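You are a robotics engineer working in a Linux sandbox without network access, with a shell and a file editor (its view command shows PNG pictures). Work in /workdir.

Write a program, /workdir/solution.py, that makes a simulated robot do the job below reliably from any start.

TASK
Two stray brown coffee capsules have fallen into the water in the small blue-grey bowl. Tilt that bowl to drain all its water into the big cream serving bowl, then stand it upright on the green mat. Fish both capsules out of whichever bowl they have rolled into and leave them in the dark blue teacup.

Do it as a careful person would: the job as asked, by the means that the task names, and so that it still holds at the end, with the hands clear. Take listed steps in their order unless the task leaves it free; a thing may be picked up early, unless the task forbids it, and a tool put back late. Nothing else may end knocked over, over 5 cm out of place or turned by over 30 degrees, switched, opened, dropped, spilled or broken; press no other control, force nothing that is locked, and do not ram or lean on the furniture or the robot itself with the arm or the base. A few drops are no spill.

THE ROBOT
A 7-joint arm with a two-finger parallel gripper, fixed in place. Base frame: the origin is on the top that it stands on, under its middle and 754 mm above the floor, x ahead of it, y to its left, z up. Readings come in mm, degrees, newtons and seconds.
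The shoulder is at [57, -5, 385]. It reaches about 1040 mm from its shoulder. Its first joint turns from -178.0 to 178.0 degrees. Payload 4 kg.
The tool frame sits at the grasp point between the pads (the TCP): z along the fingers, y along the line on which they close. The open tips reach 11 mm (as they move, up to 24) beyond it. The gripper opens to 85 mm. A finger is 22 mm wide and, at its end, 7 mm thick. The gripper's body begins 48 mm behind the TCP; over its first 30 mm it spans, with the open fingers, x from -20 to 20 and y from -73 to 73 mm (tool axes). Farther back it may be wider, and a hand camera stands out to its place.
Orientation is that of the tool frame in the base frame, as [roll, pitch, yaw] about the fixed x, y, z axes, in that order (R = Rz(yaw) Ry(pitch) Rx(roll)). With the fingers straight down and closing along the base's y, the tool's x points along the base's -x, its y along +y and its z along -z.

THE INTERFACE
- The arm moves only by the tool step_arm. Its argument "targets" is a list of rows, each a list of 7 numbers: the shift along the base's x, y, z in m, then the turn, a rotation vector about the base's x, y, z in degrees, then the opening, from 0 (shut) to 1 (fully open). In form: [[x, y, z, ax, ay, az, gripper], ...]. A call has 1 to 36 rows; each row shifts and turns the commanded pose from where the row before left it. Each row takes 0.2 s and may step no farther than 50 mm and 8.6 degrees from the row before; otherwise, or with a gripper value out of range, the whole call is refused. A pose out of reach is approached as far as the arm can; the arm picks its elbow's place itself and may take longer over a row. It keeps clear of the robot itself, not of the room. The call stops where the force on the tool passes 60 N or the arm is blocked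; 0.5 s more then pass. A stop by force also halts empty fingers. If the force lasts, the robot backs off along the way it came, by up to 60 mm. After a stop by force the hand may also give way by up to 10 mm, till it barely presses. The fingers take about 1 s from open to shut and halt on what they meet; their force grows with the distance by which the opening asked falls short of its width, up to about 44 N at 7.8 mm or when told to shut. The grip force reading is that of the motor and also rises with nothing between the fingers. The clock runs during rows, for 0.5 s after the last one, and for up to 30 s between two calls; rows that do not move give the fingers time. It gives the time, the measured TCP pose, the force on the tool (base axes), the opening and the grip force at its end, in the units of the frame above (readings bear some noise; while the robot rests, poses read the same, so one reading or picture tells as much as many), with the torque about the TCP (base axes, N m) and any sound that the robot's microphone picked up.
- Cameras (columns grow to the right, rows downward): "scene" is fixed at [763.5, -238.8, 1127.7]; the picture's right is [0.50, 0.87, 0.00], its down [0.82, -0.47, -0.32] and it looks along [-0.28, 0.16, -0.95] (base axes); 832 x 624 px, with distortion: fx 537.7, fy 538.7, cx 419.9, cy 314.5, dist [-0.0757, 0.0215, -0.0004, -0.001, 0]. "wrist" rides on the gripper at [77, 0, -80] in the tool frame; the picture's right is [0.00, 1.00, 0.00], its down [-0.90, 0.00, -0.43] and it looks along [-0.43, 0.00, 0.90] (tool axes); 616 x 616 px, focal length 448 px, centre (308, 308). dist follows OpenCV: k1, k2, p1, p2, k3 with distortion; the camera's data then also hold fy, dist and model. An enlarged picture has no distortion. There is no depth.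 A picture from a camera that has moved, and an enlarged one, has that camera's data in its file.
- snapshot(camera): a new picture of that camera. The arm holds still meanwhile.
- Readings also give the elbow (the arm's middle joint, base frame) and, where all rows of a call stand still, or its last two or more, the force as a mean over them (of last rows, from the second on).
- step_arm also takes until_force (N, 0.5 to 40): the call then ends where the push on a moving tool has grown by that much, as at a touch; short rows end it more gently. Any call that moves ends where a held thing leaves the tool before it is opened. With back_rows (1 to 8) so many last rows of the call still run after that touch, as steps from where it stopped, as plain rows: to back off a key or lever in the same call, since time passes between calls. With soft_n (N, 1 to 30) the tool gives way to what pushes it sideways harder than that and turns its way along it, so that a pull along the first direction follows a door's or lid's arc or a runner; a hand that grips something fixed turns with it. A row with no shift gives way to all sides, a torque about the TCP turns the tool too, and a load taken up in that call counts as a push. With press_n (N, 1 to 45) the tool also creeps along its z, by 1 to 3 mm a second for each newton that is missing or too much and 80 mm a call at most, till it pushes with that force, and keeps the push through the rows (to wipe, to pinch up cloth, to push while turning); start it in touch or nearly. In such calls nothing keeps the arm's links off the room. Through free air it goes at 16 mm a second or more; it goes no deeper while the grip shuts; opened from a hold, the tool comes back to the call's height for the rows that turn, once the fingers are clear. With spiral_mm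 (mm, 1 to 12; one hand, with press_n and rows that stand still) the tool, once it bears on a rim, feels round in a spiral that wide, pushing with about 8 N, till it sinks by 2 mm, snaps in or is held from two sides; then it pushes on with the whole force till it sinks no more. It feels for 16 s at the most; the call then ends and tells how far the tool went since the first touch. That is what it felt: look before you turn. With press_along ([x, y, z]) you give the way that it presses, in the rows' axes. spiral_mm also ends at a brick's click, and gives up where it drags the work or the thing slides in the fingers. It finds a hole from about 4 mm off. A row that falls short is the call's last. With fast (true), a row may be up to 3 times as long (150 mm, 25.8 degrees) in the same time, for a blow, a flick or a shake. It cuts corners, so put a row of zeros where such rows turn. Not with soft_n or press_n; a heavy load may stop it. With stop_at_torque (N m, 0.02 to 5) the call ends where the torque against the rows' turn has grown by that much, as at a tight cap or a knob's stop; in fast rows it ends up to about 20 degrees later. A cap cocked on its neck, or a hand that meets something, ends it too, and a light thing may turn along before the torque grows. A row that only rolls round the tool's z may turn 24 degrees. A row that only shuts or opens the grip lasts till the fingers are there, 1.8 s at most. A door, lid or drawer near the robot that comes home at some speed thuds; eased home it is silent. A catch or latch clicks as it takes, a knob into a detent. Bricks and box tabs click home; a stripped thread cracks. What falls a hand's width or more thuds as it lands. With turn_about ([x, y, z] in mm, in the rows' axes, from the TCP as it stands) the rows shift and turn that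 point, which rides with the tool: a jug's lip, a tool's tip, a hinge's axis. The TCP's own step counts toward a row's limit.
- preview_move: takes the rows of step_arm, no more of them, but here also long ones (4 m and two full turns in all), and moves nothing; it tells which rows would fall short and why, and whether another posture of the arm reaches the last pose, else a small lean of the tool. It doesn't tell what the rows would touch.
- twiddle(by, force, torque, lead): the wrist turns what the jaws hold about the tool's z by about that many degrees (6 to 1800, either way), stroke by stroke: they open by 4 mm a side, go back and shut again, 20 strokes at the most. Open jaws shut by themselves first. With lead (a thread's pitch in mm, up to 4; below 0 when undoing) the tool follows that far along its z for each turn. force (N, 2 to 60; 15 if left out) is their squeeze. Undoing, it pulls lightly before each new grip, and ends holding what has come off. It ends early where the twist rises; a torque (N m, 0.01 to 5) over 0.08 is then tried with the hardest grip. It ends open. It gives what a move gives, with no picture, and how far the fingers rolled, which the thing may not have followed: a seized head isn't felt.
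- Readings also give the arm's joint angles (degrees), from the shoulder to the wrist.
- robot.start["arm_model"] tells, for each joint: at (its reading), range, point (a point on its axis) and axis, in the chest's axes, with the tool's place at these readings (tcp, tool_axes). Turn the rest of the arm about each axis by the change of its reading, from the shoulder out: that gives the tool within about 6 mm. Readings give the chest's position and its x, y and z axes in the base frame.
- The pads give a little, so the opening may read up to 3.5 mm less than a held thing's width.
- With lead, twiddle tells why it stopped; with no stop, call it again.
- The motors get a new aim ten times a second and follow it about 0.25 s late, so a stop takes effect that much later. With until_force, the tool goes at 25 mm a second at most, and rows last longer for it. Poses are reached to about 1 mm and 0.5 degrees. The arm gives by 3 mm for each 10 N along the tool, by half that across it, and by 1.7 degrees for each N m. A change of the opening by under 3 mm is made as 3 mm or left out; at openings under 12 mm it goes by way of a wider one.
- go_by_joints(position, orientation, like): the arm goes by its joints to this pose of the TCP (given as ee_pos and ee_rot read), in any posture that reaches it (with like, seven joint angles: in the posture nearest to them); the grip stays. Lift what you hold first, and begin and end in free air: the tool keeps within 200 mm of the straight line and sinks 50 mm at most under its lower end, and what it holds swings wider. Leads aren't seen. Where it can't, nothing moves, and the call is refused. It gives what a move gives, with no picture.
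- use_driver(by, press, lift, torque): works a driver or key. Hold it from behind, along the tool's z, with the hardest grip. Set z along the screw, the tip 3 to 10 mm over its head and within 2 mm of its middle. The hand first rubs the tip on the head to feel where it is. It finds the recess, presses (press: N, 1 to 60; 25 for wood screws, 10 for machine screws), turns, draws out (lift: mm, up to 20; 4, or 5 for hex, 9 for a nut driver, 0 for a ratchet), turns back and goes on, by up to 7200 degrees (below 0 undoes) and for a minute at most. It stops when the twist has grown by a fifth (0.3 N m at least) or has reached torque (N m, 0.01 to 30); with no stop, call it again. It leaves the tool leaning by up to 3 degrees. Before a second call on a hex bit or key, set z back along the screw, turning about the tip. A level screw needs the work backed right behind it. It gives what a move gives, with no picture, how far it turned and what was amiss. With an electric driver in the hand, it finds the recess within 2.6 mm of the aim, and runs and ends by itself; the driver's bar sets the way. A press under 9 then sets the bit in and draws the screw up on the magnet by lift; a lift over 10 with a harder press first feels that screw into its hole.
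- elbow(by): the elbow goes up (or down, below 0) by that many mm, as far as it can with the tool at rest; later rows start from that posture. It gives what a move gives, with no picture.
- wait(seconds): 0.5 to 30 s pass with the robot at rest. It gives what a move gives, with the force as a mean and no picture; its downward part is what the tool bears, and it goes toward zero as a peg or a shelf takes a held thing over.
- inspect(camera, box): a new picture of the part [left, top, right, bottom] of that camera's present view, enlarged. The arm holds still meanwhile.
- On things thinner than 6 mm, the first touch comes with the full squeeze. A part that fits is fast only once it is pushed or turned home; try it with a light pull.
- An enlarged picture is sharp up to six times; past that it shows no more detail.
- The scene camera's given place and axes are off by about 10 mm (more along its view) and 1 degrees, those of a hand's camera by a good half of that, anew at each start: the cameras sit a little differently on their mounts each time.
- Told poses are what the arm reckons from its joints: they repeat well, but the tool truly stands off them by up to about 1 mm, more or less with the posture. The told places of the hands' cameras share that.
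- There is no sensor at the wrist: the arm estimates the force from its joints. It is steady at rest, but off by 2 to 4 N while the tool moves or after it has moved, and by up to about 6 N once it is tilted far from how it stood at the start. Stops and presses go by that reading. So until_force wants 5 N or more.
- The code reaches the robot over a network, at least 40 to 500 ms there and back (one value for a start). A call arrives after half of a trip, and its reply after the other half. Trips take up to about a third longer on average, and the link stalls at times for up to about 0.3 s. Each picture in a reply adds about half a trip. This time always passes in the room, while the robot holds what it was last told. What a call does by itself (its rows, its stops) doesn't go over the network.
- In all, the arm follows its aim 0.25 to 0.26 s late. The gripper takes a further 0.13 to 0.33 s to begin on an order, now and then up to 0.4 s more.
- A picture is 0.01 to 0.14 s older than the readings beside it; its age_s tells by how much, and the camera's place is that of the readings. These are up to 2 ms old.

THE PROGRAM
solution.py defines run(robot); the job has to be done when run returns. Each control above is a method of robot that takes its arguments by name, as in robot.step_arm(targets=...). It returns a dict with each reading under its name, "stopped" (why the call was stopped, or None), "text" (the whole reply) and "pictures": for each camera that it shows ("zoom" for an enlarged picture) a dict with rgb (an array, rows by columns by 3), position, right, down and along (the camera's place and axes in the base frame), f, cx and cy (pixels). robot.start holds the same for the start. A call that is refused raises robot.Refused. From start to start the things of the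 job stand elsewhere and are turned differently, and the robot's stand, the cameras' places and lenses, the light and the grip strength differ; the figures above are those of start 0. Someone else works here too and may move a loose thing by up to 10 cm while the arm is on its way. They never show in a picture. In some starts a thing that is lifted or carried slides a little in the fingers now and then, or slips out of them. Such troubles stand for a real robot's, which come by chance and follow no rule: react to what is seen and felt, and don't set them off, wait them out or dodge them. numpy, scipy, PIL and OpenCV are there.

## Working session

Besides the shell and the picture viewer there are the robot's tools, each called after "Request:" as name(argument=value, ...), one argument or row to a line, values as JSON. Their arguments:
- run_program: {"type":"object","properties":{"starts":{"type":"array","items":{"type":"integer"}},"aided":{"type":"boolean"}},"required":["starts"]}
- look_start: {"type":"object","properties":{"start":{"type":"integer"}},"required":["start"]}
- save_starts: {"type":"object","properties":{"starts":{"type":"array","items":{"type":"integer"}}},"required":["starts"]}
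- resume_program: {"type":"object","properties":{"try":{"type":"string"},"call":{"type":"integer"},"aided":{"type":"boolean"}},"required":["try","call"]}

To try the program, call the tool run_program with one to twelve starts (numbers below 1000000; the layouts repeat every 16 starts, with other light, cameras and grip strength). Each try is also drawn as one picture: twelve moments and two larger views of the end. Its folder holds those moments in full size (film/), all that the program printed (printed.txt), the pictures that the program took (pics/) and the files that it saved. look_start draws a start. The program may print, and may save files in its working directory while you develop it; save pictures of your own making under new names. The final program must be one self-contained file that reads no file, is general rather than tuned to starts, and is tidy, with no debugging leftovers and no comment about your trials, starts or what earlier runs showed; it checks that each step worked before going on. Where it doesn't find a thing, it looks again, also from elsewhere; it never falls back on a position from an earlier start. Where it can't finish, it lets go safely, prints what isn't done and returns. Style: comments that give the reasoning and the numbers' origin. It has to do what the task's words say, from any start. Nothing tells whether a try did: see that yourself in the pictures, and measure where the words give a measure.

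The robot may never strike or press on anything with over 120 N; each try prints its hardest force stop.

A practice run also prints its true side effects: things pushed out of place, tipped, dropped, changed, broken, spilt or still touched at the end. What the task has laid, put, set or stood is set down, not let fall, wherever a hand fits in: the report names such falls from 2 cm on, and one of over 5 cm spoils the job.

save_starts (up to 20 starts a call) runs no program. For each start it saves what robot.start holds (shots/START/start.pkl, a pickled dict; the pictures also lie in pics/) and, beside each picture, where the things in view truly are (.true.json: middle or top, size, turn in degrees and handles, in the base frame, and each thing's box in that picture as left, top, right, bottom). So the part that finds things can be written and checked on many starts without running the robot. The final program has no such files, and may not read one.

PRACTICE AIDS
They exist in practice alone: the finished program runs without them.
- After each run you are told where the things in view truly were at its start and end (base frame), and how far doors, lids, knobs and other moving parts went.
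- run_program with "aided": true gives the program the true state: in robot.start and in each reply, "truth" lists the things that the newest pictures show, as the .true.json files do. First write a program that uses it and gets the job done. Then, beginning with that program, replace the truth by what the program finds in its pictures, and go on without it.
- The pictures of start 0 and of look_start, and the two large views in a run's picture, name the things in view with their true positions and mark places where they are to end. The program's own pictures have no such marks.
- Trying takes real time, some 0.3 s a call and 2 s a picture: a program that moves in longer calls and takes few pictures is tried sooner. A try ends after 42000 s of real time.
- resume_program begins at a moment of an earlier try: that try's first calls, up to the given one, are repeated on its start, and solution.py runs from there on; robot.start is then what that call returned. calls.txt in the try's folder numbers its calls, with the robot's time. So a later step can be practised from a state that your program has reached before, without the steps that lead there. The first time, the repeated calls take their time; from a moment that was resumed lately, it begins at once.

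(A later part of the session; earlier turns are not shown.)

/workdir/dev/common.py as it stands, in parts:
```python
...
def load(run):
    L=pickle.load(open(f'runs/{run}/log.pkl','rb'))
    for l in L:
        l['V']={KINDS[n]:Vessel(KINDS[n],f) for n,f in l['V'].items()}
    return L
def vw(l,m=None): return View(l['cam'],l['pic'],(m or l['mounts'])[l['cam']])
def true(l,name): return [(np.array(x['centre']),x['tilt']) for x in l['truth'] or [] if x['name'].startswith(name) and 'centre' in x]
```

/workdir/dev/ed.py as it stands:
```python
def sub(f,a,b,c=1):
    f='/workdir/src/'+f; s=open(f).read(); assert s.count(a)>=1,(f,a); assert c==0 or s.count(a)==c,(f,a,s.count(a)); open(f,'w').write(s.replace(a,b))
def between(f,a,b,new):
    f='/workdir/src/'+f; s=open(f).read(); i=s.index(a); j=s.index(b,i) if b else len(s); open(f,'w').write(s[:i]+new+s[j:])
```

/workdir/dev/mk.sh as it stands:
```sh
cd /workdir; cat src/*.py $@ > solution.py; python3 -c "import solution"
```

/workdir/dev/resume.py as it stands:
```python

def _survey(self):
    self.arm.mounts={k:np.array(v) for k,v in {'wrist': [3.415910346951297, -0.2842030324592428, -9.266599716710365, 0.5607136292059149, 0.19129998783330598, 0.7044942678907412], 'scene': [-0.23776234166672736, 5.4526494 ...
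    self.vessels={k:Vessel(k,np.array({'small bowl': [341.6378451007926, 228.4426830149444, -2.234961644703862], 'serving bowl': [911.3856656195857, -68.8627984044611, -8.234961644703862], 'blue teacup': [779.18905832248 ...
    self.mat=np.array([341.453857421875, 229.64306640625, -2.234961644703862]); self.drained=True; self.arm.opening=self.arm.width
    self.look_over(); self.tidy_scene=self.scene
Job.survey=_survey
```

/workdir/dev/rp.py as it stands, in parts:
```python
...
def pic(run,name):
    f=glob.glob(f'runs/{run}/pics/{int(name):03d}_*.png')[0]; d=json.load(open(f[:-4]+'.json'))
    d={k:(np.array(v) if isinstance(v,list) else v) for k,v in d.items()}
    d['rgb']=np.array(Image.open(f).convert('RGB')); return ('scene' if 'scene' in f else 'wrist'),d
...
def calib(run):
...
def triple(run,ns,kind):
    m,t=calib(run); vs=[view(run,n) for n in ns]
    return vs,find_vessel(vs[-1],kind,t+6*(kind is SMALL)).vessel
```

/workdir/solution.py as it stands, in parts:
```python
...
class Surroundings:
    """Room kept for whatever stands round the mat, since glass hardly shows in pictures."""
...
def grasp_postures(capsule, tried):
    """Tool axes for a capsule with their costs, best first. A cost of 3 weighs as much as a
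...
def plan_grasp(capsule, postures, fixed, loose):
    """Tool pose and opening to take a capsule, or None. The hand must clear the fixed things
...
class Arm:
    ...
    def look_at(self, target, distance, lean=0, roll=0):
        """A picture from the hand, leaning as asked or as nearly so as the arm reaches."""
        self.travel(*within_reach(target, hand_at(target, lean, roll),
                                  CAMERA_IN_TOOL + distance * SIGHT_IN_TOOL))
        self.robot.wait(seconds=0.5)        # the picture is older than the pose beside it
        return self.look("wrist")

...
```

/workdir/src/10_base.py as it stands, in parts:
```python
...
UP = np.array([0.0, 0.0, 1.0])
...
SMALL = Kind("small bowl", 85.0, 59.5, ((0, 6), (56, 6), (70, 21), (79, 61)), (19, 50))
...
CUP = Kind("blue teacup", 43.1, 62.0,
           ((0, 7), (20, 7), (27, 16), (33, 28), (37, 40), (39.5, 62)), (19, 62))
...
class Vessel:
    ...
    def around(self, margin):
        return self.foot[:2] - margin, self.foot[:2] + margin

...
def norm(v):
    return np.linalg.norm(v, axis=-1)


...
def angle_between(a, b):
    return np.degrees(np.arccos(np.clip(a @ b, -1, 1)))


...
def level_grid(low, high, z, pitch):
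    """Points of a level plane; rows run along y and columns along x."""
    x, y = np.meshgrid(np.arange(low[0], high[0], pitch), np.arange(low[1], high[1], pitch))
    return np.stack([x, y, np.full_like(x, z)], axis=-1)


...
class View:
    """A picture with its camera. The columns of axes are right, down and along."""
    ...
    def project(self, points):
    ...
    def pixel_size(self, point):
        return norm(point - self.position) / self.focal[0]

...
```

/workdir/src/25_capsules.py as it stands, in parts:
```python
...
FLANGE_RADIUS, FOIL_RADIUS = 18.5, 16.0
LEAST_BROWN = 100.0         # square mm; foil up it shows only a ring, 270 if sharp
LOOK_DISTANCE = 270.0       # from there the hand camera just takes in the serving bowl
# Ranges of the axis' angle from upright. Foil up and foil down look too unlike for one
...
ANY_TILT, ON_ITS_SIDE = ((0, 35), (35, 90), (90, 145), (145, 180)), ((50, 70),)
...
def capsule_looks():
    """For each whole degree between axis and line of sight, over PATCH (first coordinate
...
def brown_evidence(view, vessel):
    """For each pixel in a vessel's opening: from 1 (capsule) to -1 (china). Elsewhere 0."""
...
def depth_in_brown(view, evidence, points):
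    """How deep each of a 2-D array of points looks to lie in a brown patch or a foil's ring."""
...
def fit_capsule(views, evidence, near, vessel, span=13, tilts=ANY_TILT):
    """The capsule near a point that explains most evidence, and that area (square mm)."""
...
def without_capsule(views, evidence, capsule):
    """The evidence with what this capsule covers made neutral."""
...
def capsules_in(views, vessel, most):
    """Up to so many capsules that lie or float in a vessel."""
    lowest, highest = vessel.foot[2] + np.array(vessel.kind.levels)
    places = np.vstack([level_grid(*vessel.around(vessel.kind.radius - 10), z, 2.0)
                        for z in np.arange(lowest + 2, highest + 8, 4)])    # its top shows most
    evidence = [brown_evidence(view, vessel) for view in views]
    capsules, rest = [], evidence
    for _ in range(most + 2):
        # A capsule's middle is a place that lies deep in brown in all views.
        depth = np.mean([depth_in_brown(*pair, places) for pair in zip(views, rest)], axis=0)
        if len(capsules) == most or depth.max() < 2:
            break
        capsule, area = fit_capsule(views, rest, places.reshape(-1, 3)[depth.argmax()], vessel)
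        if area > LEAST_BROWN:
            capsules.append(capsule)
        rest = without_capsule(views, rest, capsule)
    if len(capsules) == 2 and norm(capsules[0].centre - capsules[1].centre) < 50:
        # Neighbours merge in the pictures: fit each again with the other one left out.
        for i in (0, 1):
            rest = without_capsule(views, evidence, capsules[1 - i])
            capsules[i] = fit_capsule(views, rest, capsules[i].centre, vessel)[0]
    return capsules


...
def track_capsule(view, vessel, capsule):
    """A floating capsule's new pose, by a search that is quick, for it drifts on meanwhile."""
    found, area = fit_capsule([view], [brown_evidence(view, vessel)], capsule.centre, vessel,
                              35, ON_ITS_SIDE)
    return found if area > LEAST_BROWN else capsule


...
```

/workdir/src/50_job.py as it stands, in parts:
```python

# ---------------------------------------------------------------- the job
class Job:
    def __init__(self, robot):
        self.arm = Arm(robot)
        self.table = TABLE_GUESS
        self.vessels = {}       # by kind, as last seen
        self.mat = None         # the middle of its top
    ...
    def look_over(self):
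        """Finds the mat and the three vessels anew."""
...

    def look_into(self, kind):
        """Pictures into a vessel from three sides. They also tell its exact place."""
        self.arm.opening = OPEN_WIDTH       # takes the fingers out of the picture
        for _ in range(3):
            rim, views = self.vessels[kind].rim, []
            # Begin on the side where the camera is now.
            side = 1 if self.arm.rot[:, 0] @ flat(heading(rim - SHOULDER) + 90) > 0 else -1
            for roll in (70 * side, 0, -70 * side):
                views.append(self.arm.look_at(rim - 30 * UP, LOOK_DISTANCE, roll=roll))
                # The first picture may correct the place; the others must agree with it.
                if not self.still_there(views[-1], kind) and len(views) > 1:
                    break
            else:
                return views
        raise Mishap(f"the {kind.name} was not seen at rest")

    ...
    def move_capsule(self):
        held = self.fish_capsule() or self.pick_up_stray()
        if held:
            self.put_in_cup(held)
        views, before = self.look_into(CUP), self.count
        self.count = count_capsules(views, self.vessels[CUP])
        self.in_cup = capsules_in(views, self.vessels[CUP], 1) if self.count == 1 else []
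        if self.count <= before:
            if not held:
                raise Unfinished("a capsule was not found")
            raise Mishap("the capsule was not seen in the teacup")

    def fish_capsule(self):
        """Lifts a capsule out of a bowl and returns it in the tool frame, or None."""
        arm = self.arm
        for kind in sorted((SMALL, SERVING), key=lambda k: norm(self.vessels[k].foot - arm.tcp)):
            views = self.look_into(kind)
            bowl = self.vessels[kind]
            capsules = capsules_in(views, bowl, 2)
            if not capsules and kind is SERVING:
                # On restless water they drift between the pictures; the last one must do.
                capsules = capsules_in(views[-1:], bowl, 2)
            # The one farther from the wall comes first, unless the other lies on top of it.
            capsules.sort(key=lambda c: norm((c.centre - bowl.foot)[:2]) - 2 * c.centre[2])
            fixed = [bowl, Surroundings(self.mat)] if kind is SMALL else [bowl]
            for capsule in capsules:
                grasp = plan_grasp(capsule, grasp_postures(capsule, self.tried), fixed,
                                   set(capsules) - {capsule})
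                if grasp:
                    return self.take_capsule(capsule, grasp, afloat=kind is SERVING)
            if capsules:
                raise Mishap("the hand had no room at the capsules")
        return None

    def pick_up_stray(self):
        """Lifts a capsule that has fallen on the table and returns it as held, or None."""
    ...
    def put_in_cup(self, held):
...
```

View /workdir/dev/a.png

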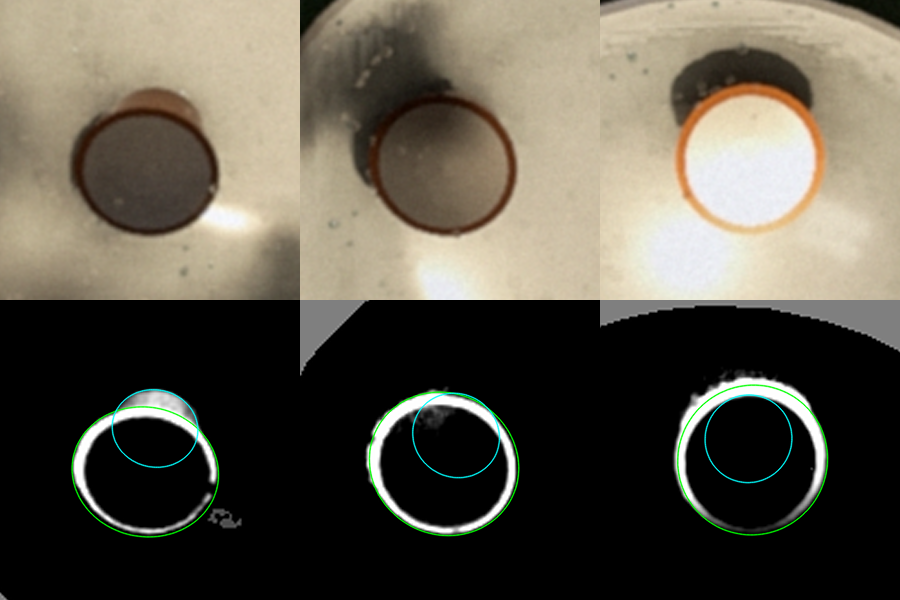

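```bash
cd /workdir && cat > dev/u2.py <<'EOF'
# scores of all candidates, true and false
exec(open('dev/rp.py').read())
from multiprocessing import Pool
def cands(views,vessel):
    lowest, highest = vessel.foot[2] + np.array(vessel.kind.levels)
    places = np.vstack([level_grid(*vessel.around(vessel.kind.radius - 10), z, 2.0) for z in np.arange(lowest + 2, highest + 8, 4)])
    rest=[brown_evidence(view, vessel) for view in views]; out=[]
    for _ in range(4):
        depth = np.mean([depth_in_brown(*pair, places) for pair in zip(views, rest)], axis=0)
        if depth.max()<2: break
        c,a=fit_capsule(views, rest, places.reshape(-1, 3)[depth.argmax()], vessel)
        out.append((c,a,depth.max())); rest=without_capsule(views,rest,c)
    return out
def one(run):
    L=load(run); out=[]; i=0
    while i<len(L)-2:
        if all(l['name'].startswith('look_into') for l in L[i:i+3]):
            l=L[i+2]; vs=[vw(x) for x in L[i:i+3]]
            ves=min(l['V'].values(),key=lambda v:norm(vs[1].project(v.rim)-300))
            if ves.kind is not CUP:
                tr=[t for t in true(l,'coffee') if norm(t[0][:2]-ves.foot[:2])<ves.kind.radius]
                for V in (vs,vs[-1:]):
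                    C=cands(V,ves)
                    out.append(f'{run} #{i} {ves.kind.name} v{len(V)} n{len(tr)} '+' '.join(f'[a{a:.0f} d{d:.0f} e{min([norm(t[0]-c.centre) for t in tr]+[99]):.0f} t{angle_between(c.axis,UP):.0f}]' for c,a,d in C))
            i+=3
        else: i+=1
    return out
runs=[r.split('/')[1] for p in sys.argv[1:] for r in sorted(glob.glob(f'runs/{p}*/log.pkl'))]
cv2.setNumThreads(1)
for r in sum(Pool(2).map(one,runs,1),[]): print(r)
EOF
time python3 dev/u2.py 012 013 014 016 017 > dev/u2.txt; grep -c . dev/u2.txt; python3 - <<'EOF'
import re
for l in open('/workdir/dev/u2.txt'):
    n=int(re.search(r' n(\d)',l)[1]); A=[int(a) for a in re.findall(r'\[a(-?\d+)',l)]
    if len(A)!=n or any(a<300 for a in A): print(l.strip())
EOF
```

```text
192
012_start0 #113 serving bowl v3 n2 [a604 d12 e16 t120] [a215 d5 e3 t78] [a25 d3 e1 t66]
012_start0 #113 serving bowl v1 n2 [a656 d12 e11 t108] [a221 d7 e11 t112]
012_start0 #118 serving bowl v3 n2 [a603 d13 e16 t121] [a201 d6 e4 t83] [a25 d2 e1 t65]
012_start0 #118 serving bowl v1 n2 [a735 d14 e12 t108] [a139 d8 e2 t69]
012_start0 #123 serving bowl v3 n2 [a601 d12 e15 t119] [a238 d5 e2 t77] [a10 d2 e2 t65]
012_start0 #123 serving bowl v1 n2 [a738 d14 e11 t102] [a156 d5 e12 t108] [a-42 d3 e9 t82]
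012_start0 #128 serving bowl v3 n2 [a604 d13 e15 t119] [a228 d5 e3 t78] [a13 d2 e2 t65]
012_start0 #128 serving bowl v1 n2 [a738 d14 e11 t105] [a165 d5 e13 t91] [a-63 d2 e11 t73]
012_start0 #133 serving bowl v3 n2 [a611 d12 e16 t120] [a228 d5 e3 t78] [a15 d2 e2 t65]
012_start0 #133 serving bowl v1 n2 [a745 d14 e12 t108] [a125 d5 e7 t92]
012_start5 #44 serving bowl v1 n2 [a516 d17 e8 t71] [a556 d11 e12 t91] [a-40 d2 e12 t76]
012_start5 #49 serving bowl v1 n2 [a516 d17 e8 t72] [a559 d11 e11 t92] [a-43 d2 e12 t74]
012_start5 #54 serving bowl v1 n2 [a521 d18 e8 t71] [a569 d11 e11 t91] [a-75 d2 e9 t54]
012_start5 #64 serving bowl v1 n2 [a521 d18 e8 t72] [a565 d11 e12 t91] [a-71 d2 e12 t67]
012_start5 #69 serving bowl v1 n2 [a519 d17 e8 t71] [a566 d11 e12 t91] [a-44 d2 e12 t75]
012_start5 #74 serving bowl v1 n2 [a522 d17 e7 t71] [a562 d11 e12 t90] [a-52 d2 e9 t69]
012_start5 #79 serving bowl v1 n2 [a518 d17 e8 t72] [a550 d11 e11 t102] [a-59 d2 e10 t74]
012_start6 #85 serving bowl v1 n2 [a313 d15 e2 t66] [a299 d12 e4 t68]
013_start2 #23 serving bowl v3 n2 [a66 d8 e3 t54] [a199 d6 e8 t91] [a-54 d3 e10 t90]
013_start2 #31 serving bowl v3 n2 [a415 d13 e1 t62] [a207 d9 e17 t61]
013_start2 #39 serving bowl v3 n2 [a48 d9 e6 t81] [a-84 d8 e28 t33] [a-31 d3 e17 t71] [a-98 d3 e12 t73]
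013_start2 #39 serving bowl v1 n2 [a266 d15 e3 t57] [a586 d12 e5 t68]
016_start15 #23 small bowl v3 n2 [a198 d12 e1 t2] [a92 d6 e2 t3]
016_start15 #23 small bowl v1 n2 [a258 d18 e3 t3] [a123 d11 e1 t0]
real	1m28.059s
user	2m45.510s
sys	0m2.638s
```

```bash
cd /workdir && cat > dev/u3.py <<'EOF'
exec(open('dev/rp.py').read())
run='019_start103'
m,t=calib(run)
_,ves=triple(run,(137,141,144),SMALL)
for FR,FL in ((16,18.5),(15.5,18.5),(16,18.0),(15.5,18.0)):
  FOIL_RADIUS=FR; FLANGE_RADIUS=FL; capsule_looks.cache_clear()
  for s in (0,.8,1.3):
    vs=[]
    for n in (137,141,144):
        c,p=pic(run,n)
        if s: p['rgb']=cv2.GaussianBlur(p['rgb'],(0,0),s)
        vs.append(View(c,p,m[c]))
    ev=[brown_evidence(v,ves) for v in vs]
    c,a=fit_capsule(vs,ev,np.array([338,250,23.]),ves,tilts=ANY_TILT[:1]); print(FR,FL,s,c.centre,c.axis,round(a),[round((e>0).sum()*v.pixel_size(c.centre)**2) for e,v in zip(ev,vs)])
EOF
python3 dev/u3.py; for s in 100 101 102 104 105; do echo $s; cat runs/019_start$s/printed.txt; done
```

```text
16 18.5 0 [340.6 246.8  21.3] [-0.  0.  1.] 92 [260, 281, 313]
16 18.5 0.8 [340.7 247.1  21.3] [-0.  0.  1.] 74 [231, 280, 317]
16 18.5 1.3 [340.7 247.3  21.3] [-0.  0.  1.] 43 [213, 267, 313]
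15.5 18.5 0 [340.4 247.1  21.2] [0. 0. 1.] 85 [261, 281, 313]
15.5 18.5 0.8 [340.6 247.3  21.2] [-0.  0.  1.] 68 [232, 280, 316]
15.5 18.5 1.3 [340.3 247.5  21.3] [0. 0. 1.] 35 [214, 267, 313]
16 18.0 0 [340.6 247.3  21.2] [0. 0. 1.] 89 [261, 281, 313]
16 18.0 0.8 [340.5 247.3  21.2] [0. 0. 1.] 73 [232, 280, 316]
16 18.0 1.3 [340.5 247.2  21.3] [-0.  0.  1.] 48 [213, 267, 313]
15.5 18.0 0 [340.5 247.1  21.3] [0. 0. 1.] 86 [261, 281, 313]
15.5 18.0 0.8 [340.4 247.1  21.3] [0. 0. 1.] 70 [231, 280, 316]
15.5 18.0 1.3 [340.7 247.3  21.2] [-0.  0.  1.] 43 [213, 267, 313]
100
101
102
While putting both capsules into the teacup: it slipped out of the fingers.
104
105
While putting both capsules into the teacup: the arm was stopped in row 3: the held thing left the tool; the commanded pose is now the measured one.
```

View /workdir/runs/019_start102/film.png

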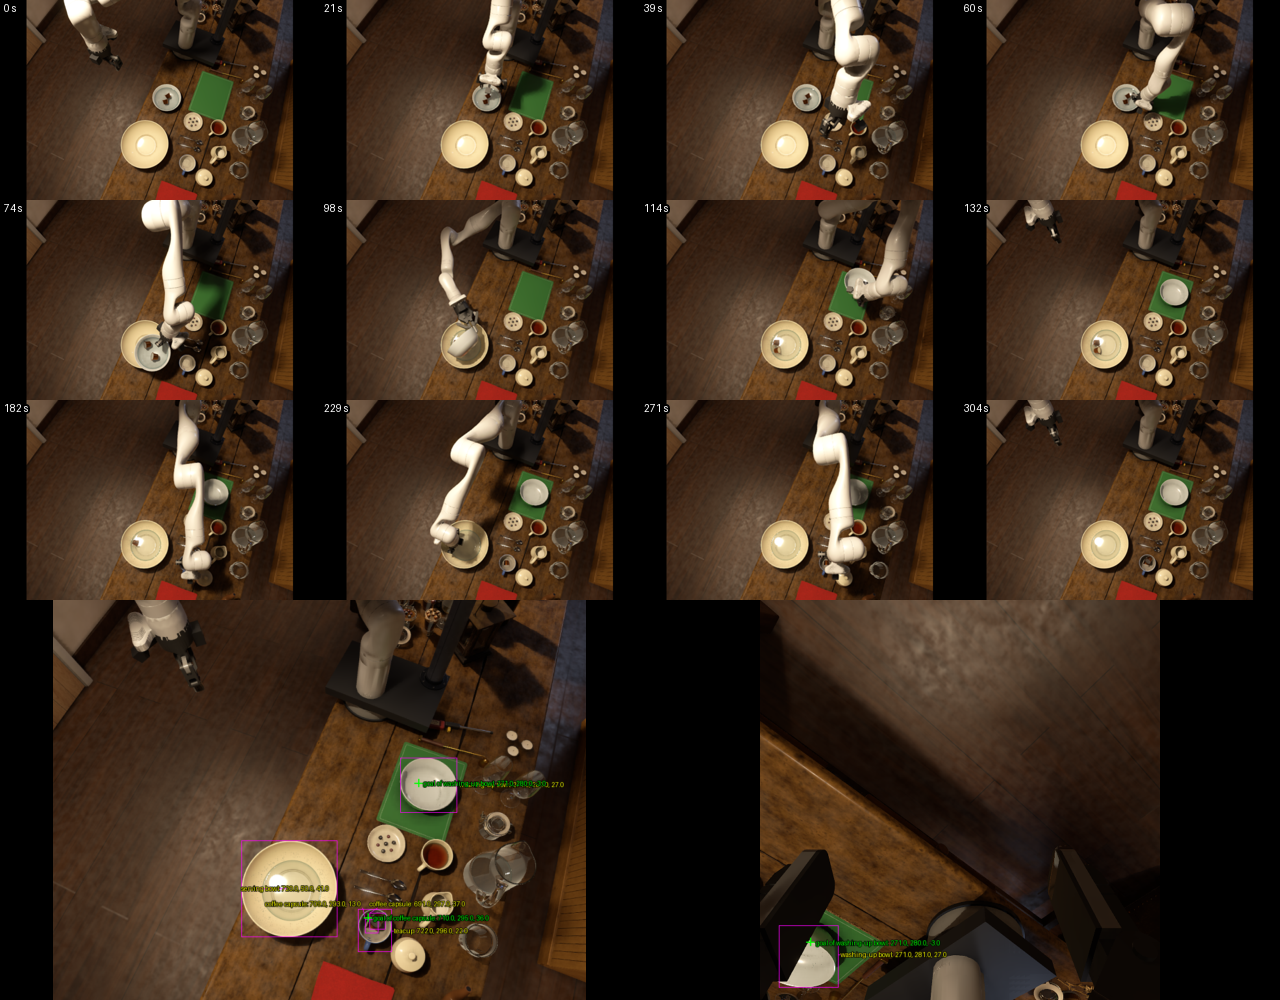

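```bash
cd /workdir && python3 - <<'EOF'
exec(open('dev/ed.py').read())
sub('25_capsules.py','''LEAST_BROWN = 100.0         # square mm; foil up it shows only a ring, 270 if sharp
''','')
sub('25_capsules.py','''        if area > LEAST_BROWN:
            capsules.append(capsule)
''','''        # Foil up it shows only a thin ring, which blur brings down to 40. Bare china gives -270.
        if area > 0:
            capsules.append(capsule)
''')
sub('25_capsules.py','''    return found if area > LEAST_BROWN else capsule
''','''    return found if area > 100 else capsule     # on its side it gives 260 or more
''')
sub('50_job.py','''    def look_into(self, kind):
        """Pictures into a vessel from three sides. They also tell its exact place."""
''','''    def look_into(self, kind, rolls=(70, 0, -70)):
        """Pictures into a vessel from several sides. They also tell its exact place."""
''')
sub('50_job.py','''            for roll in (70 * side, 0, -70 * side):
                views.append(self.arm.look_at(rim - 30 * UP, LOOK_DISTANCE, roll=roll))
''','''            for roll in rolls:
                views.append(self.arm.look_at(rim - 30 * UP, LOOK_DISTANCE, roll=side * roll))
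''')
sub('50_job.py','''    def look_into(self, kind, rolls=(70, 0, -70)):''','''    def look_into(self, kind, rolls):''')
sub('50_job.py','''        held = self.fish_capsule() or self.pick_up_stray()
        if held:
            self.put_in_cup(held)
        views, before = self.look_into(CUP), self.count
''','''        held = self.fish_capsule(SIDES) or self.pick_up_stray() or self.fish_capsule(OTHER_SIDES)
        if held:
            self.put_in_cup(held)
        views, before = self.look_into(CUP, SIDES if held else OTHER_SIDES), self.count
''')
sub('50_job.py','''    def fish_capsule(self):''','''    def fish_capsule(self, rolls):''')
sub('50_job.py','''            views = self.look_into(kind)
''','''            views = self.look_into(kind, rolls)
''')
sub('50_job.py','''# ---------------------------------------------------------------- the job
''','''# ---------------------------------------------------------------- the job
# Rolls of the hand for a look into a vessel, and for a second look if that showed nothing.
SIDES, OTHER_SIDES = (70, 0, -70), (95, 35, -35, -95)


''')
EOF
sh dev/mk.sh; awk 'length>100' solution.py; python3 - <<'EOF'
import os; os.chdir('/workdir')
exec(open('dev/rp.py').read())
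vs,ves=triple('019_start103',(137,141,144),SMALL)
C=capsules_in(vs,ves,2); print([(c.centre,c.axis) for c in C])
g=plan_grasp(C[0],grasp_postures(C[0],[]),[ves,Surroundings(np.array([343,201,2.]))],[]); print(g)
st=pickle.load(open('shots/3/start.pkl','rb')); print([j['range'] for j in st['arm_model']['joints']] if 'joints' in st['arm_model'] else st['arm_model'])
EOF
cat dev/mkresume.py; cat dev/hook.py
```

```text
[(array([340.8, 246.8,  21.3]), array([-0.,  0.,  1.]))]
(array([341.1, 243.4,  40.1]), array([[-0.1,  1. , -0. ],
       [ 1. ,  0.1,  0.2],
       [ 0.2,  0. , -1. ]]), 62)
{'at': [24.25, 25.54, 51.11, 80.04, -19.82, 83.58, -153.75], 'range': [[-175.0, 175.0], [-126.0, 126.0], [-175.0, 175.0], [2.0, 145.0], [-175.0, 175.0], [-117.0, 117.0], [-175.0, 175.0]], 'point': [[60.0, 0.0, -128.3], [62.2, -4.9, 0.0], [147.5, 26.5, 189.9], [232.6, 69.3, 377.6], [420.9, -16.8, 352.4], [515.4, -63.2, 340.7], [515.8, -62.9, 173.2]], 'axis': [[0.0, 0.0, 1.0], [-0.4107, 0.9118, 0.0], [-0.3931, -0.177, -0.9023], [0.3826, 0.8608, -0.3356], [-0.8915, 0.4393, 0.1105], [0.4422, 0.8969, 0.0015], [-0.0019, -0.0007, 1.0]], 'slides': [False, False, False, False, False, False, False], 'tcp': [516.1, -62.8, 31.2], 'tool_axes': [[-1.0, -0.0001, -0.0019], [-0.0001, 1.0, 0.0007], [0.0019, 0.0007, -1.0]]}
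import sys,pickle
L=pickle.load(open(f'runs/{sys.argv[1]}/log.pkl','rb')); l=L[int(sys.argv[2])]
open('dev/resume.py','w').write(f'''
def _survey(self):
    self.arm.mounts={{k:np.array(v) for k,v in { {k:v.tolist() for k,v in l['mounts'].items()} }.items()}}; self.table={float(l['table'])}
    self.vessels={{k:Vessel(k,np.array({ {k:v.tolist() for k,v in l['V'].items()} }[k.name])) for k in (SMALL,SERVING,CUP)}}
    self.mat=np.array({l['mat'].tolist()}); self.drained=True; self.arm.opening=self.arm.width
    self.look_over(); self.tidy_scene=self.scene
Job.survey=_survey
''')


# ---- dev hook
import pickle, time, traceback, sys
np.set_printoptions(precision=1, suppress=True, linewidth=200)
class Spy:
    def __init__(s, r): s.r=r; s.start=r.start; s.Refused=r.Refused; s.log=[]; s.last=r.start; s.lines=[]; s.cpu=time.process_time()
    def __getattr__(s, n):
        def f(**k):
            dt=time.process_time()-s.cpu
            out=getattr(s.r,n)(**k)
            fr=sys._getframe(1); who=[]; job=None
            while fr:
                o=fr.f_locals.get('self')
                if isinstance(o,Job): who.append(fr.f_code.co_name); job=o
                fr=fr.f_back
            who='<'.join(who[:2])
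            if 'ee_pos' in out: s.last=out
            if out.get('pictures'):
                s.log.append(dict(name=who,cam=k['camera'],pic=dict(list(out['pictures'].values())[0]),p=np.array(s.last['ee_pos']),R=turn('xyz',s.last['ee_rot']),truth=out.get('truth'),w=s.last['grip_width'],
                    mounts=dict(job.arm.mounts),table=job.table,V={k.name:v.foot for k,v in job.vessels.items()},mat=job.mat,call=len(s.lines)+1))
                s.lines.append(f"{len(s.lines)+1} {who} cpu{dt:.1f} PIC#{len(s.log)-1} {k['camera']} "+' '.join(f"{x['name'][:7]}{x['centre']}/{x['tilt']}" for x in out.get('truth') or [] if x['name'][:7] in ('washing','serving','coffee ','teacup')).replace('.0','').replace(', ',','))
            else:
                t=k.get('targets')
                s.lines.append(f"{len(s.lines)+1} {who} cpu{dt:.1f} {n[:4]} {len(t) if t else ''} t{out['time_s']:.0f} {np.array(out['ee_pos'])} {np.round(out['ee_rot']).astype(int)} F{np.array(out['contact_force'])} ask{t[0][6]*85 if t else -1:.0f} w{out['grip_width']} f{out['finger_force']} q{np.round(out['joint angles']).astype(int)} {out['stopped'] or ''} {out.get('sound') or ''}")
            s.cpu=time.process_time()
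            return out
        return f
_run=run
def run(robot):
    s=Spy(robot)
    try: _run(s)
    except Exception: print(traceback.format_exc()[-600:])
    pickle.dump(s.log,open('log.pkl','wb')); open('log.txt','w').write('\n'.join(s.lines)+'\n')
```

```bash
cd /workdir && cat > dev/mkresume2.py <<'EOF'
exec(open('dev/rp.py').read())
m,t=calib(sys.argv[1])
open('dev/resume.py','w').write(f'''
def _survey(self):
    self.arm.mounts={{k:np.array(v) for k,v in { {k:v.tolist() for k,v in m.items()} }.items()}}; self.table={float(t)}
    self.drained=True; self.arm.opening=self.arm.width
    self.look_over(); self.tidy_scene=self.scene
Job.survey=_survey
''')
EOF
python3 dev/mkresume2.py 019_start103; cat >> dev/resume.py <<'EOF'
_fish=Job.fish_capsule
Job.fish_capsule=lambda self,rolls: None if rolls is SIDES else _fish(self,rolls)
EOF
sh dev/mk.sh dev/hook.py dev/resume.py
```

```text
(no output)
```

Request:
resume_program(
  try="019_start103",
  call=99,
  aided=true,
)

```text
start 103: the program ran to its end; ended at 288 s after 58 calls; force stops 0; side effects: none; picture: runs/020_start103/film.png
truly, at the start (base frame, mm): washing-up bowl middle [448.0, -63.0, 27.0], turned -7.0 degrees; serving bowl middle [791.0, -121.0, 46.0], turned -179.0 degrees; table mat top [343.0, 201.0, 2.0], turned -7.0 degrees; coffee capsule middle [467.0, -66.0, 28.0], turned -29.0 degrees; teacup middle [842.0, 111.0, 27.0], turned 81.0 degrees; coffee capsule middle [427.0, -61.0, 28.0], turned -26.0 degrees; water jug middle [584.0, 409.0, 101.0], turned -17.0 degrees; clip jar clasp middle [409.0, 372.0, 60.0], turned to 0.0 degrees (shut 0.0, open 140.0); teacup middle [556.0, 256.0, 27.0], turned -37.0 degrees; clip jar lid middle [414.0, 420.0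, 62.0], turned to -0.0 degrees (shut 0.0, open 215.0); blueberry middle [531.0, 144.0, 6.0], turned 73.0 degrees; milk jug middle [700.0, 279.0, 46.0], turned -27.0 degrees; redcurrant middle [516.0, 125.0, 5.0], turned 113.0 degrees; redcurrant middle [555.0, 141.0, 5.0], turned 33.0 degrees; blueberry middle [540.0, 122.0, 6.0], turned -127.0 degrees; clip jar middle [414.0, 420.0, 25.0], turned 83.0 degrees
truly, at the end (base frame, mm): washing-up bowl middle [345.0, 203.0, 33.0], turned -94.0 degrees; serving bowl middle [791.0, -121.0, 46.0], turned -179.0 degrees; table mat top [343.0, 201.0, 2.0], turned -7.0 degrees; coffee capsule middle [836.0, 86.0, 39.0], turned 179.0 degrees; teacup middle [842.0, 111.0, 27.0], turned 81.0 degrees; coffee capsule middle [835.0, 106.0, 19.0], turned -96.0 degrees
truly, parts that move: clip jar clasp turns from 0 (shut) to 140 (open) degrees: 0 at the start, 0 to 0 on the way, 0 at the end; clip jar lid turns from 0 (shut) to 215 (open) degrees: -0 at the start, -0 to -0 on the way, -0 at the end; lighter trigger slides from 0 (shut) to 9 (open) mm: -0 at the start, -0 to -0 on the way, -0 at the end
```

```bash
cd /workdir; ls runs | tail -3; cut -c1-190 runs/020_start103/log.txt | grep -v " wait " | sed -n 1,60p
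```

```text
019_start104
019_start105
020_start103
1 overviews<look_over cpu0.0 step 13 t187 [ 605.2 -107.8  291.7] [-180    0  -11] F[-1.1 -0.9 -0.1] ask85 w84.7 f0.1 q[-9 38  4 73 -3 69  2]  
2 overviews<look_over cpu0.0 step 8 t190 [ 401.  -329.9  384.9] [-180    0  -44] F[ 0.1  1.5 -0.8] ask85 w84.7 f0.1 q[-34  24  16  81  -7  76   6]  
3 overviews<look_over cpu0.0 go_b  t191 [ 401.5 -329.9  385. ] [-180    0  -44] F[-0.8  1.7  0.4] ask-1 w84.7 f0.0 q[-42  24   3  80  -1  76   1]  
4 overviews<look_over cpu0.0 PIC#0 scene washing[345,203,33]/0 serving[791,-121,46]/0 coffee [341,247,22]/0 teacup[842,111,27]/0 coffee [847,99,22]/56
5 overviews<look_over cpu1.9 go_b  t194 [ 401.5 -329.8  384.8] [-180    0  -44] F[-0.8  2.   0.4] ask-1 w84.7 f0.0 q[-42  24   3  80  -1  76   1]  
6 overviews<look_over cpu0.0 PIC#1 scene washing[345,203,33]/0 serving[791,-121,46]/0 coffee [341,247,22]/0 teacup[842,111,27]/0 coffee [847,99,22]/56
7 look_into<fish_capsule cpu2.0 step 11 t200 [ 767.8 -138.2  238.2] [-174    1 -104] F[1.1 0.7 0.1] ask85 w84.7 f0.1 q[ -8  64  15  31 -14  80 -89]  
9 look_into<fish_capsule cpu0.0 PIC#2 wrist washing[345,203,33]/0 serving[791,-121,46]/0 coffee [341,247,22]/0 teacup[842,111,27]/0 coffee [847,99,22]/56
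10 look_into<fish_capsule cpu0.1 step 9 t205 [ 781.5 -131.   238.8] [-175   -6  -44] F[1.1 0.1 0.8] ask85 w84.7 f0.0 q[ -9  64   6  31  -6  78 -32]  
12 look_into<fish_capsule cpu0.0 PIC#3 wrist washing[345,203,33]/0 serving[791,-121,46]/0 coffee [341,247,22]/0 teacup[842,111,27]/0 coffee [847,99,22]/56
13 look_into<fish_capsule cpu0.1 step 10 t209 [ 786.  -108.2  239.2] [175  -6  26] F[0.4 0.1 0.3] ask85 w84.7 f0.0 q[-9 64 -3 30  4 78 33]  
15 look_into<fish_capsule cpu0.0 PIC#4 wrist washing[345,203,33]/0 serving[791,-121,46]/0 coffee [341,247,22]/0 teacup[842,111,27]/0 coffee [847,99,22]/56
16 look_into<fish_capsule cpu0.1 step 9 t213 [775.  -97.5 236.9] [174   0  86] F[ 0.  -0.4 -0.3] ask85 w84.7 f0.0 q[-11  64 -12  32  11  79  90]  
18 look_into<fish_capsule cpu0.0 PIC#5 wrist washing[345,203,33]/0 serving[791,-121,46]/0 coffee [341,247,22]/0 teacup[842,111,27]/0 coffee [847,99,22]/56
19 look_into<fish_capsule cpu0.3 step 14 t218 [329.3 220.9 198.6] [180   0 131] F[ 0.9 -0.3 -0.3] ask85 w84.7 f0.1 q[ 20  27 -26 121  20  36  72]  
21 look_into<fish_capsule cpu0.0 PIC#6 wrist washing[345,203,33]/0 serving[791,-121,46]/0 coffee [341,247,22]/0 teacup[842,111,27]/0 coffee [847,99,22]/56 teacup[556,256,27]/0
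22 look_into<fish_capsule cpu0.2 step 9 t222 [349.8 224.4 197.6] [-180    0   71] F[ 0.2  1.  -0.2] ask85 w84.7 f0.0 q[ 30  27 -10 118   7  36  26]  
24 look_into<fish_capsule cpu0.0 PIC#7 wrist washing[345,203,33]/0 serving[791,-121,46]/0 coffee [341,247,22]/0 teacup[842,111,27]/0 coffee [847,99,22]/56 teacup[556,256,27]/0
25 look_into<fish_capsule cpu0.1 step 10 t226 [363.4 205.6 198.4] [-180    0    1] F[-0.1 -0.7 -0.3] ask85 w84.7 f0.0 q[ 41  26   9 119  -7  36 -26]  
27 look_into<fish_capsule cpu0.0 PIC#8 wrist washing[345,203,33]/0 serving[791,-121,46]/0 coffee [341,247,22]/0 teacup[842,111,27]/0 coffee [847,99,22]/56 teacup[556,256,27]/0
28 look_into<fish_capsule cpu0.1 step 9 t230 [353.1 187.5 198.3] [-180    0  -59] F[0.6 0.  0.1] ask85 w84.7 f0.1 q[ 53  26  28 123 -20  36 -71]  
30 look_into<fish_capsule cpu0.0 PIC#9 wrist washing[345,203,33]/0 serving[791,-121,46]/0 coffee [341,247,22]/0 teacup[842,111,27]/0 coffee [847,99,22]/56 teacup[556,256,27]/0
31 reach_for<take_capsule cpu2.0 step 14 t237 [347.6 208.6 190.2] [180   0  36] F[-0.4  0.4  1.1] ask62 w61.9 f0.0 q[ 36  26   0 121   0  33   0]  
32 reach_for<take_capsule cpu0.0 step 9 t240 [342.6 229.1 181.1] [180  -9  97] F[ 0.1  0.  -0.2] ask62 w61.9 f0.0 q[ 13  29 -25 124  11  25  52]  
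33 reach_for<take_capsule cpu0.0 step 2 t241 [342.2 228.6 139.7] [180  -9  96] F[0.1 0.5 0.9] ask62 w61.9 f0.1 q[ 17  35 -21 126  14  17  50]  
34 reach_for<take_capsule cpu0.0 step 5 t244 [341.5 237.2  85.5] [180  -9  96] F[ 0.5 -0.3 -1.6] ask62 w61.9 f0.0 q[ 23  43 -14 126  16   8  47]  
35 reach_for<take_capsule cpu0.0 step 4 t246 [341.5 244.1  40.9] [180  -9  96] F[-0.4  0.3  0.9] ask62 w61.9 f0.1 q[ 27  50 -10 125  17   1  46]  
36 take_capsule<fish_capsule cpu0.0 step 1 t248 [341.5 244.2  41. ] [180  -9  96] F[-0.2  0.4  1.3] ask26 w36.0 f26.9 q[ 27  50 -10 125  17   1  46]  
37 take_capsule<fish_capsule cpu0.0 step 4 t249 [342.5 230.5 130.3] [180  -9  96] F[0.  1.5 1.4] ask26 w36.0 f27.1 q[ 18  36 -20 126  16  15  48]  
38 put_in_cup<move_capsule cpu0.0 step 3 t251 [343.  230.9 180.9] [180  -9  96] F[-0.9  0.3  0.1] ask26 w36.0 f27.0 q[ 14  29 -24 124  10  25  52]  
39 put_in_cup<move_capsule cpu0.0 step 19 t256 [790.3  93.7 202.6] [180  -8   8] F[0.3 1.  0.9] ask26 w36.0 f26.8 q[ 8 66  5 33 -4 73  2]  
40 put_in_cup<move_capsule cpu0.0 PIC#10 wrist washing[345,203,33]/0 serving[791,-121,46]/0 coffee [793,94,184]/1 teacup[842,111,27]/0 coffee [847,99,22]/56
41 put_in_cup<move_capsule cpu0.6 step 4 t258 [841.3 100.5 124.9] [180 -16   8] F[ 0.1 -0.2  0.1] ask26 w36.0 f27.3 q[ 8 73  4 34 -5 58  2]  
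42 put_in_cup<move_capsule cpu0.0 step 7 t261 [841.5 100.8  75.6] [180 -16   8] F[-1.3 -0.8 -0.1] ask26 w36.0 f26.7 q[ 8 76  4 34 -5 54  2] stopped in row 6: the force on the tool changed by
43 put_in_cup<move_capsule cpu0.0 step 1 t263 [840.7 100.4  76. ] [180 -16   8] F[-0.5 -0.9 -0.7] ask41 w40.9 f0.0 q[ 8 76  4 35 -5 54  2]  
44 put_in_cup<move_capsule cpu0.0 step 6 t265 [840.9 101.  146.9] [-180  -16    7] F[-0.3 -0.4  0.2] ask41 w40.9 f0.1 q[ 8 71  4 33 -5 60  2]  
45 look_into<move_capsule cpu0.0 step 1 t267 [841.9 100.2 181. ] [-180  -16    7] F[1.3 0.7 0.5] ask85 w85.0 f0.0 q[ 8 69  4 31 -5 64  1]  
46 look_into<move_capsule cpu0.0 step 11 t270 [814.3  77.1 198.9] [-168   -4  -63] F[0.6 1.1 0.3] ask85 w85.0 f0.1 q[  9  66  14  35 -15  68 -63]  
48 look_into<move_capsule cpu0.0 PIC#11 wrist washing[345,203,33]/0 serving[791,-121,46]/0 coffee [836,86,39]/42 teacup[842,111,27]/0 coffee [835,106,19]/78
49 look_into<move_capsule cpu0.1 step 11 t274 [819.   97.  200.8] [-180  -14    7] F[-0.3 -1.4  0. ] ask85 w85.0 f0.0 q[ 8 65  3 36 -4 65  2]  
51 look_into<move_capsule cpu0.0 PIC#12 wrist washing[345,203,33]/0 serving[791,-121,46]/0 coffee [836,86,39]/42 teacup[842,111,27]/0 coffee [835,106,19]/78
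52 look_into<move_capsule cpu0.1 step 11 t279 [808.5 113.8 199.2] [169  -4  78] F[-0.2 -0.4  0.5] ask85 w85.0 f0.0 q[ 7 66 -8 34  8 68 66]  
54 look_into<move_capsule cpu0.0 PIC#13 wrist washing[345,203,33]/0 serving[791,-121,46]/0 coffee [836,86,39]/42 teacup[842,111,27]/0 coffee [835,106,19]/78
55 overviews<look_over cpu0.3 step 13 t284 [ 604.1 -107.8  292.5] [-180    0  -12] F[-0.5  0.9  0.4] ask85 w85.0 f0.1 q[-6 38 10 73 -7 69  5]  
56 overviews<look_over cpu0.0 step 8 t286 [ 400.2 -330.4  385.9] [-180    0  -44] F[ 0.7  1.  -0.7] ask85 w85.0 f0.0 q[-30  24  22  81 -10  77   8]  
57 overviews<look_over cpu0.0 go_b  t288 [ 401.5 -330.4  385.7] [-180    0  -44] F[ 1.6 -0.6 -0.8] ask-1 w85.0 f0.1 q[-42  24   3  80  -1  76   1]  
58 overviews<look_over cpu0.0 PIC#14 scene washing[345,203,33]/0 serving[791,-121,46]/0 coffee [836,86,39]/42 teacup[842,111,27]/0 coffee [835,106,19]/78
```

```bash
cd /workdir && sh dev/mk.sh && cp solution.py dev/solution_v2.py && tail -5 solution.py && grep -c "Spy\|_survey" solution.py
```

```text
        print(f"Stopped: {trouble}. Not done: {'; '.join(job.undone()) or 'the last check'}.")
        try:
            job.free_hand()
        except (Unfinished, robot.Refused) as hindrance:
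            print(f"The hand could not be freed: {hindrance}.")
0
```

Request:
run_program(
  starts=[106,107,108,109,110,111],
)

```text
start 106: the program ran to its end; ended at 289 s after 138 calls; force stops 0; side effects: none; picture: runs/021_start106/film.png
truly, at the start (base frame, mm): washing-up bowl middle [471.0, 44.0, 23.0], turned 5.0 degrees; serving bowl middle [781.0, 51.0, 42.0], turned 93.0 degrees; table mat top [315.0, 281.0, -2.0], turned 5.0 degrees; coffee capsule middle [491.0, 46.0, 24.0], turned -18.0 degrees; teacup middle [792.0, 295.0, 23.0], turned -169.0 degrees; coffee capsule middle [451.0, 42.0, 24.0], turned -14.0 degrees
truly, at the end (base frame, mm): washing-up bowl middle [318.0, 282.0, 29.0], turned -82.0 degrees; serving bowl middle [781.0, 51.0, 42.0], turned 93.0 degrees; table mat top [315.0, 281.0, -2.0], turned 5.0 degrees; coffee capsule middle [798.0, 297.0, 17.0], turned -148.0 degrees; teacup middle [792.0, 295.0, 23.0], turned -169.0 degrees; coffee capsule middle [817.0, 303.0, 37.0], turned -103.0 degrees
truly, parts that move: clip jar clasp turns from 0 (shut) to 140 (open) degrees: 0 at the start, 0 to 0 on the way, 0 at the end; clip jar lid turns from 0 (shut) to 215 (open) degrees: -0 at the start, -0 to -0 on the way, -0 at the end

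start 107: the program ran to its end; ended at 225 s after 129 calls; force stops 0; side effects: none; picture: runs/021_start107/film.png
truly, at the start (base frame, mm): washing-up bowl middle [420.0, -21.0, 30.0], turned -1.0 degrees; serving bowl middle [690.0, -16.0, 49.0], turned -1.0 degrees; table mat top [290.0, 231.0, 5.0], turned -1.0 degrees; coffee capsule middle [440.0, -22.0, 31.0], turned -24.0 degrees; teacup middle [777.0, 182.0, 30.0], turned -160.0 degrees; coffee capsule middle [400.0, -21.0, 31.0], turned -20.0 degrees; clip jar clasp middle [338.0, 408.0, 63.0], turned to 0.0 degrees (shut 0.0, open 140.0); water jug middle [509.0, 462.0, 104.0], turned -11.0 degrees; wine glass middle [203.0, 403.0, 78.0], turned -1.0 degrees; teacup middle [496.0, 307.0, 30.0], turned -31.0 degrees; clip jar lid middle [339.0, 456.0, 65.0], turned to -0.0 degrees (shut 0.0, open 215.0); blueberry middle [482.0, 193.0, 9.0], turned 79.0 degrees
truly, at the end (base frame, mm): washing-up bowl middle [290.0, 232.0, 36.0], turned -85.0 degrees; serving bowl middle [690.0, -16.0, 49.0], turned -1.0 degrees; table mat top [290.0, 231.0, 5.0], turned -1.0 degrees; teacup middle [777.0, 182.0, 30.0], turned -160.0 degrees; coffee capsule middle [783.0, 182.0, 48.0], turned 108.0 degrees
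truly, parts that move: clip jar clasp turns from 0 (shut) to 140 (open) degrees: 0 at the start, 0 to 0 on the way, 0 at the end; clip jar lid turns from 0 (shut) to 215 (open) degrees: -0 at the start, -0 to -0 on the way, -0 at the end
While putting both capsules into the teacup: the arm was stopped in row 3: the held thing left the tool; the commanded pose is now the measured one.

start 108: the program ran to its end; ended at 258 s after 139 calls; force stops 0; side effects: none; picture: runs/021_start108/film.png
truly, at the start (base frame, mm): washing-up bowl middle [441.0, -2.0, 23.0], turned 1.0 degrees; serving bowl middle [735.0, -8.0, 42.0], turned 81.0 degrees; table mat top [302.0, 246.0, -2.0], turned 1.0 degrees; coffee capsule middle [461.0, -2.0, 29.0], turned -9.0 degrees; teacup middle [742.0, 234.0, 23.0], turned -89.0 degrees; coffee capsule middle [420.0, -2.0, 29.0], turned -21.0 degrees
truly, at the end (base frame, mm): washing-up bowl middle [301.0, 249.0, 29.0], turned -85.0 degrees; serving bowl middle [735.0, -8.0, 42.0], turned 81.0 degrees; table mat top [302.0, 246.0, -2.0], turned 1.0 degrees; coffee capsule middle [752.0, 249.0, 18.0], turned -72.0 degrees; teacup middle [742.0, 234.0, 23.0], turned -89.0 degrees; coffee capsule middle [730.0, 240.0, 32.0], turned 76.0 degrees
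truly, parts that move: clip jar clasp turns from 0 (shut) to 140 (open) degrees: 0 at the start, 0 to 0 on the way, 0 at the end

start 109: the program ran to its end; ended at 242 s after 136 calls; force stops 0; side effects: none; picture: runs/021_start109/film.png
truly, at the start (base frame, mm): washing-up bowl middle [448.0, -22.0, 22.0], turned 1.0 degrees; serving bowl middle [717.0, -8.0, 41.0], turned 1.0 degrees; table mat top [308.0, 225.0, -3.0], turned 1.0 degrees; coffee capsule middle [467.0, -22.0, 28.0], turned -20.0 degrees; teacup middle [773.0, 198.0, 22.0], turned -114.0 degrees; coffee capsule middle [428.0, -23.0, 28.0], turned 21.0 degrees; water jug middle [519.0, 464.0, 96.0], turned -9.0 degrees; clip jar clasp middle [350.0, 404.0, 55.0], turned to 0.0 degrees (shut 0.0, open 140.0); clip jar lid middle [349.0, 452.0, 57.0], turned to -0.0 degrees (shut 0.0, open 215.0); wine glass middle [215.0, 393.0, 70.0], turned 1.0 degrees; teacup middle [512.0, 309.0, 22.0], turned -29.0 degrees; clip jar middle [349.0, 452.0, 20.0], turned 91.0 degrees; milk jug middle [651.0, 351.0, 41.0], turned -19.0 degrees; blueberry middle [502.0, 194.0, 1.0], turned 81.0 degrees; table mat middle [308.0, 225.0, -6.0], turned 1.0 degrees; redcurrant middle [526.0, 195.0, 0.0], turned 41.0 degrees
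truly, at the end (base frame, mm): washing-up bowl middle [311.0, 229.0, 28.0], turned -88.0 degrees; serving bowl middle [717.0, -8.0, 41.0], turned 1.0 degrees; table mat top [308.0, 225.0, -3.0], turned 1.0 degrees; coffee capsule middle [793.0, 198.0, 28.0], turned -92.0 degrees; teacup middle [773.0, 198.0, 22.0], turned -114.0 degrees; coffee capsule middle [777.0, 217.0, 14.0], turned -41.0 degrees
truly, parts that move: clip jar clasp turns from 0 (shut) to 140 (open) degrees: 0 at the start, 0 to 0 on the way, 0 at the end; clip jar lid turns from 0 (shut) to 215 (open) degrees: -0 at the start, -0 to -0 on the way, -0 at the end

start 110: the program ran to its end; ended at 262 s after 137 calls; force stops 0; side effects: none; picture: runs/021_start110/film.png
truly, at the start (base frame, mm): washing-up bowl middle [458.0, -21.0, 26.0], turned -1.0 degrees; serving bowl middle [728.0, -17.0, 46.0], turned -1.0 degrees; table mat top [328.0, 231.0, 2.0], turned -1.0 degrees; coffee capsule middle [478.0, -22.0, 31.0], turned -24.0 degrees; teacup middle [802.0, 185.0, 27.0], turned -33.0 degrees; coffee capsule middle [438.0, -21.0, 31.0], turned -14.0 degrees
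truly, at the end (base frame, mm): washing-up bowl middle [329.0, 234.0, 32.0], turned -89.0 degrees; serving bowl middle [728.0, -17.0, 46.0], turned -1.0 degrees; table mat top [328.0, 231.0, 2.0], turned -1.0 degrees; coffee capsule middle [777.0, 187.0, 38.0], turned -18.0 degrees; teacup middle [802.0, 185.0, 27.0], turned -33.0 degrees; coffee capsule middle [800.0, 194.0, 21.0], turned 100.0 degrees
truly, parts that move: clip jar clasp turns from 0 (shut) to 140 (open) degrees: 0 at the start, 0 to 0 on the way, 0 at the end; clip jar lid turns from 0 (shut) to 215 (open) degrees: -0 at the start, -0 to -0 on the way, -0 at the end; lighter trigger slides from 0 (shut) to 9 (open) mm: -0 at the start, -0 to -0 on the way, -0 at the end

start 111: the program ran to its end; ended at 292 s after 144 calls; force stops 0; side effects: none; picture: runs/021_start111/film.png
truly, at the start (base frame, mm): washing-up bowl middle [416.0, -13.0, 25.0], turned -3.0 degrees; serving bowl middle [686.0, -15.0, 45.0], turned -3.0 degrees; table mat top [292.0, 243.0, 1.0], turned -3.0 degrees; coffee capsule middle [435.0, -14.0, 32.0], turned -21.0 degrees; teacup middle [767.0, 172.0, 26.0], turned 171.0 degrees; coffee capsule middle [396.0, -13.0, 32.0], turned -1.0 degrees; clip jar clasp middle [345.0, 418.0, 59.0], turned to 0.0 degrees (shut 0.0, open 140.0); teacup middle [500.0, 313.0, 26.0], turned -33.0 degrees; water jug middle [517.0, 468.0, 100.0], turned -13.0 degrees; wine glass middle [210.0, 417.0, 74.0], turned -3.0 degrees; blueberry middle [483.0, 200.0, 5.0], turned 77.0 degrees; redcurrant middle [470.0, 180.0, 4.0], turned 117.0 degrees; clip jar lid middle [347.0, 467.0, 61.0], turned to -0.0 degrees (shut 0.0, open 215.0); blueberry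 middle [494.0, 179.0, 5.0], turned -123.0 degrees; blueberry middle [481.0, 158.0, 5.0], turned 157.0 degrees; redcurrant middle [507.0, 199.0, 4.0], turned 37.0 degrees
truly, at the end (base frame, mm): washing-up bowl middle [291.0, 245.0, 31.0], turned -84.0 degrees; serving bowl middle [686.0, -15.0, 45.0], turned -3.0 degrees; table mat top [292.0, 243.0, 1.0], turned -3.0 degrees; coffee capsule middle [762.0, 175.0, 42.0], turned 75.0 degrees; teacup middle [767.0, 172.0, 26.0], turned 171.0 degrees; coffee capsule middle [777.0, 171.0, 17.0], turned 88.0 degrees
truly, parts that move: clip jar clasp turns from 0 (shut) to 140 (open) degrees: 0 at the start, 0 to 0 on the way, 0 at the end; clip jar lid turns from 0 (shut) to 215 (open) degrees: -0 at the start, -0 to -0 on the way, -0 at the end
```

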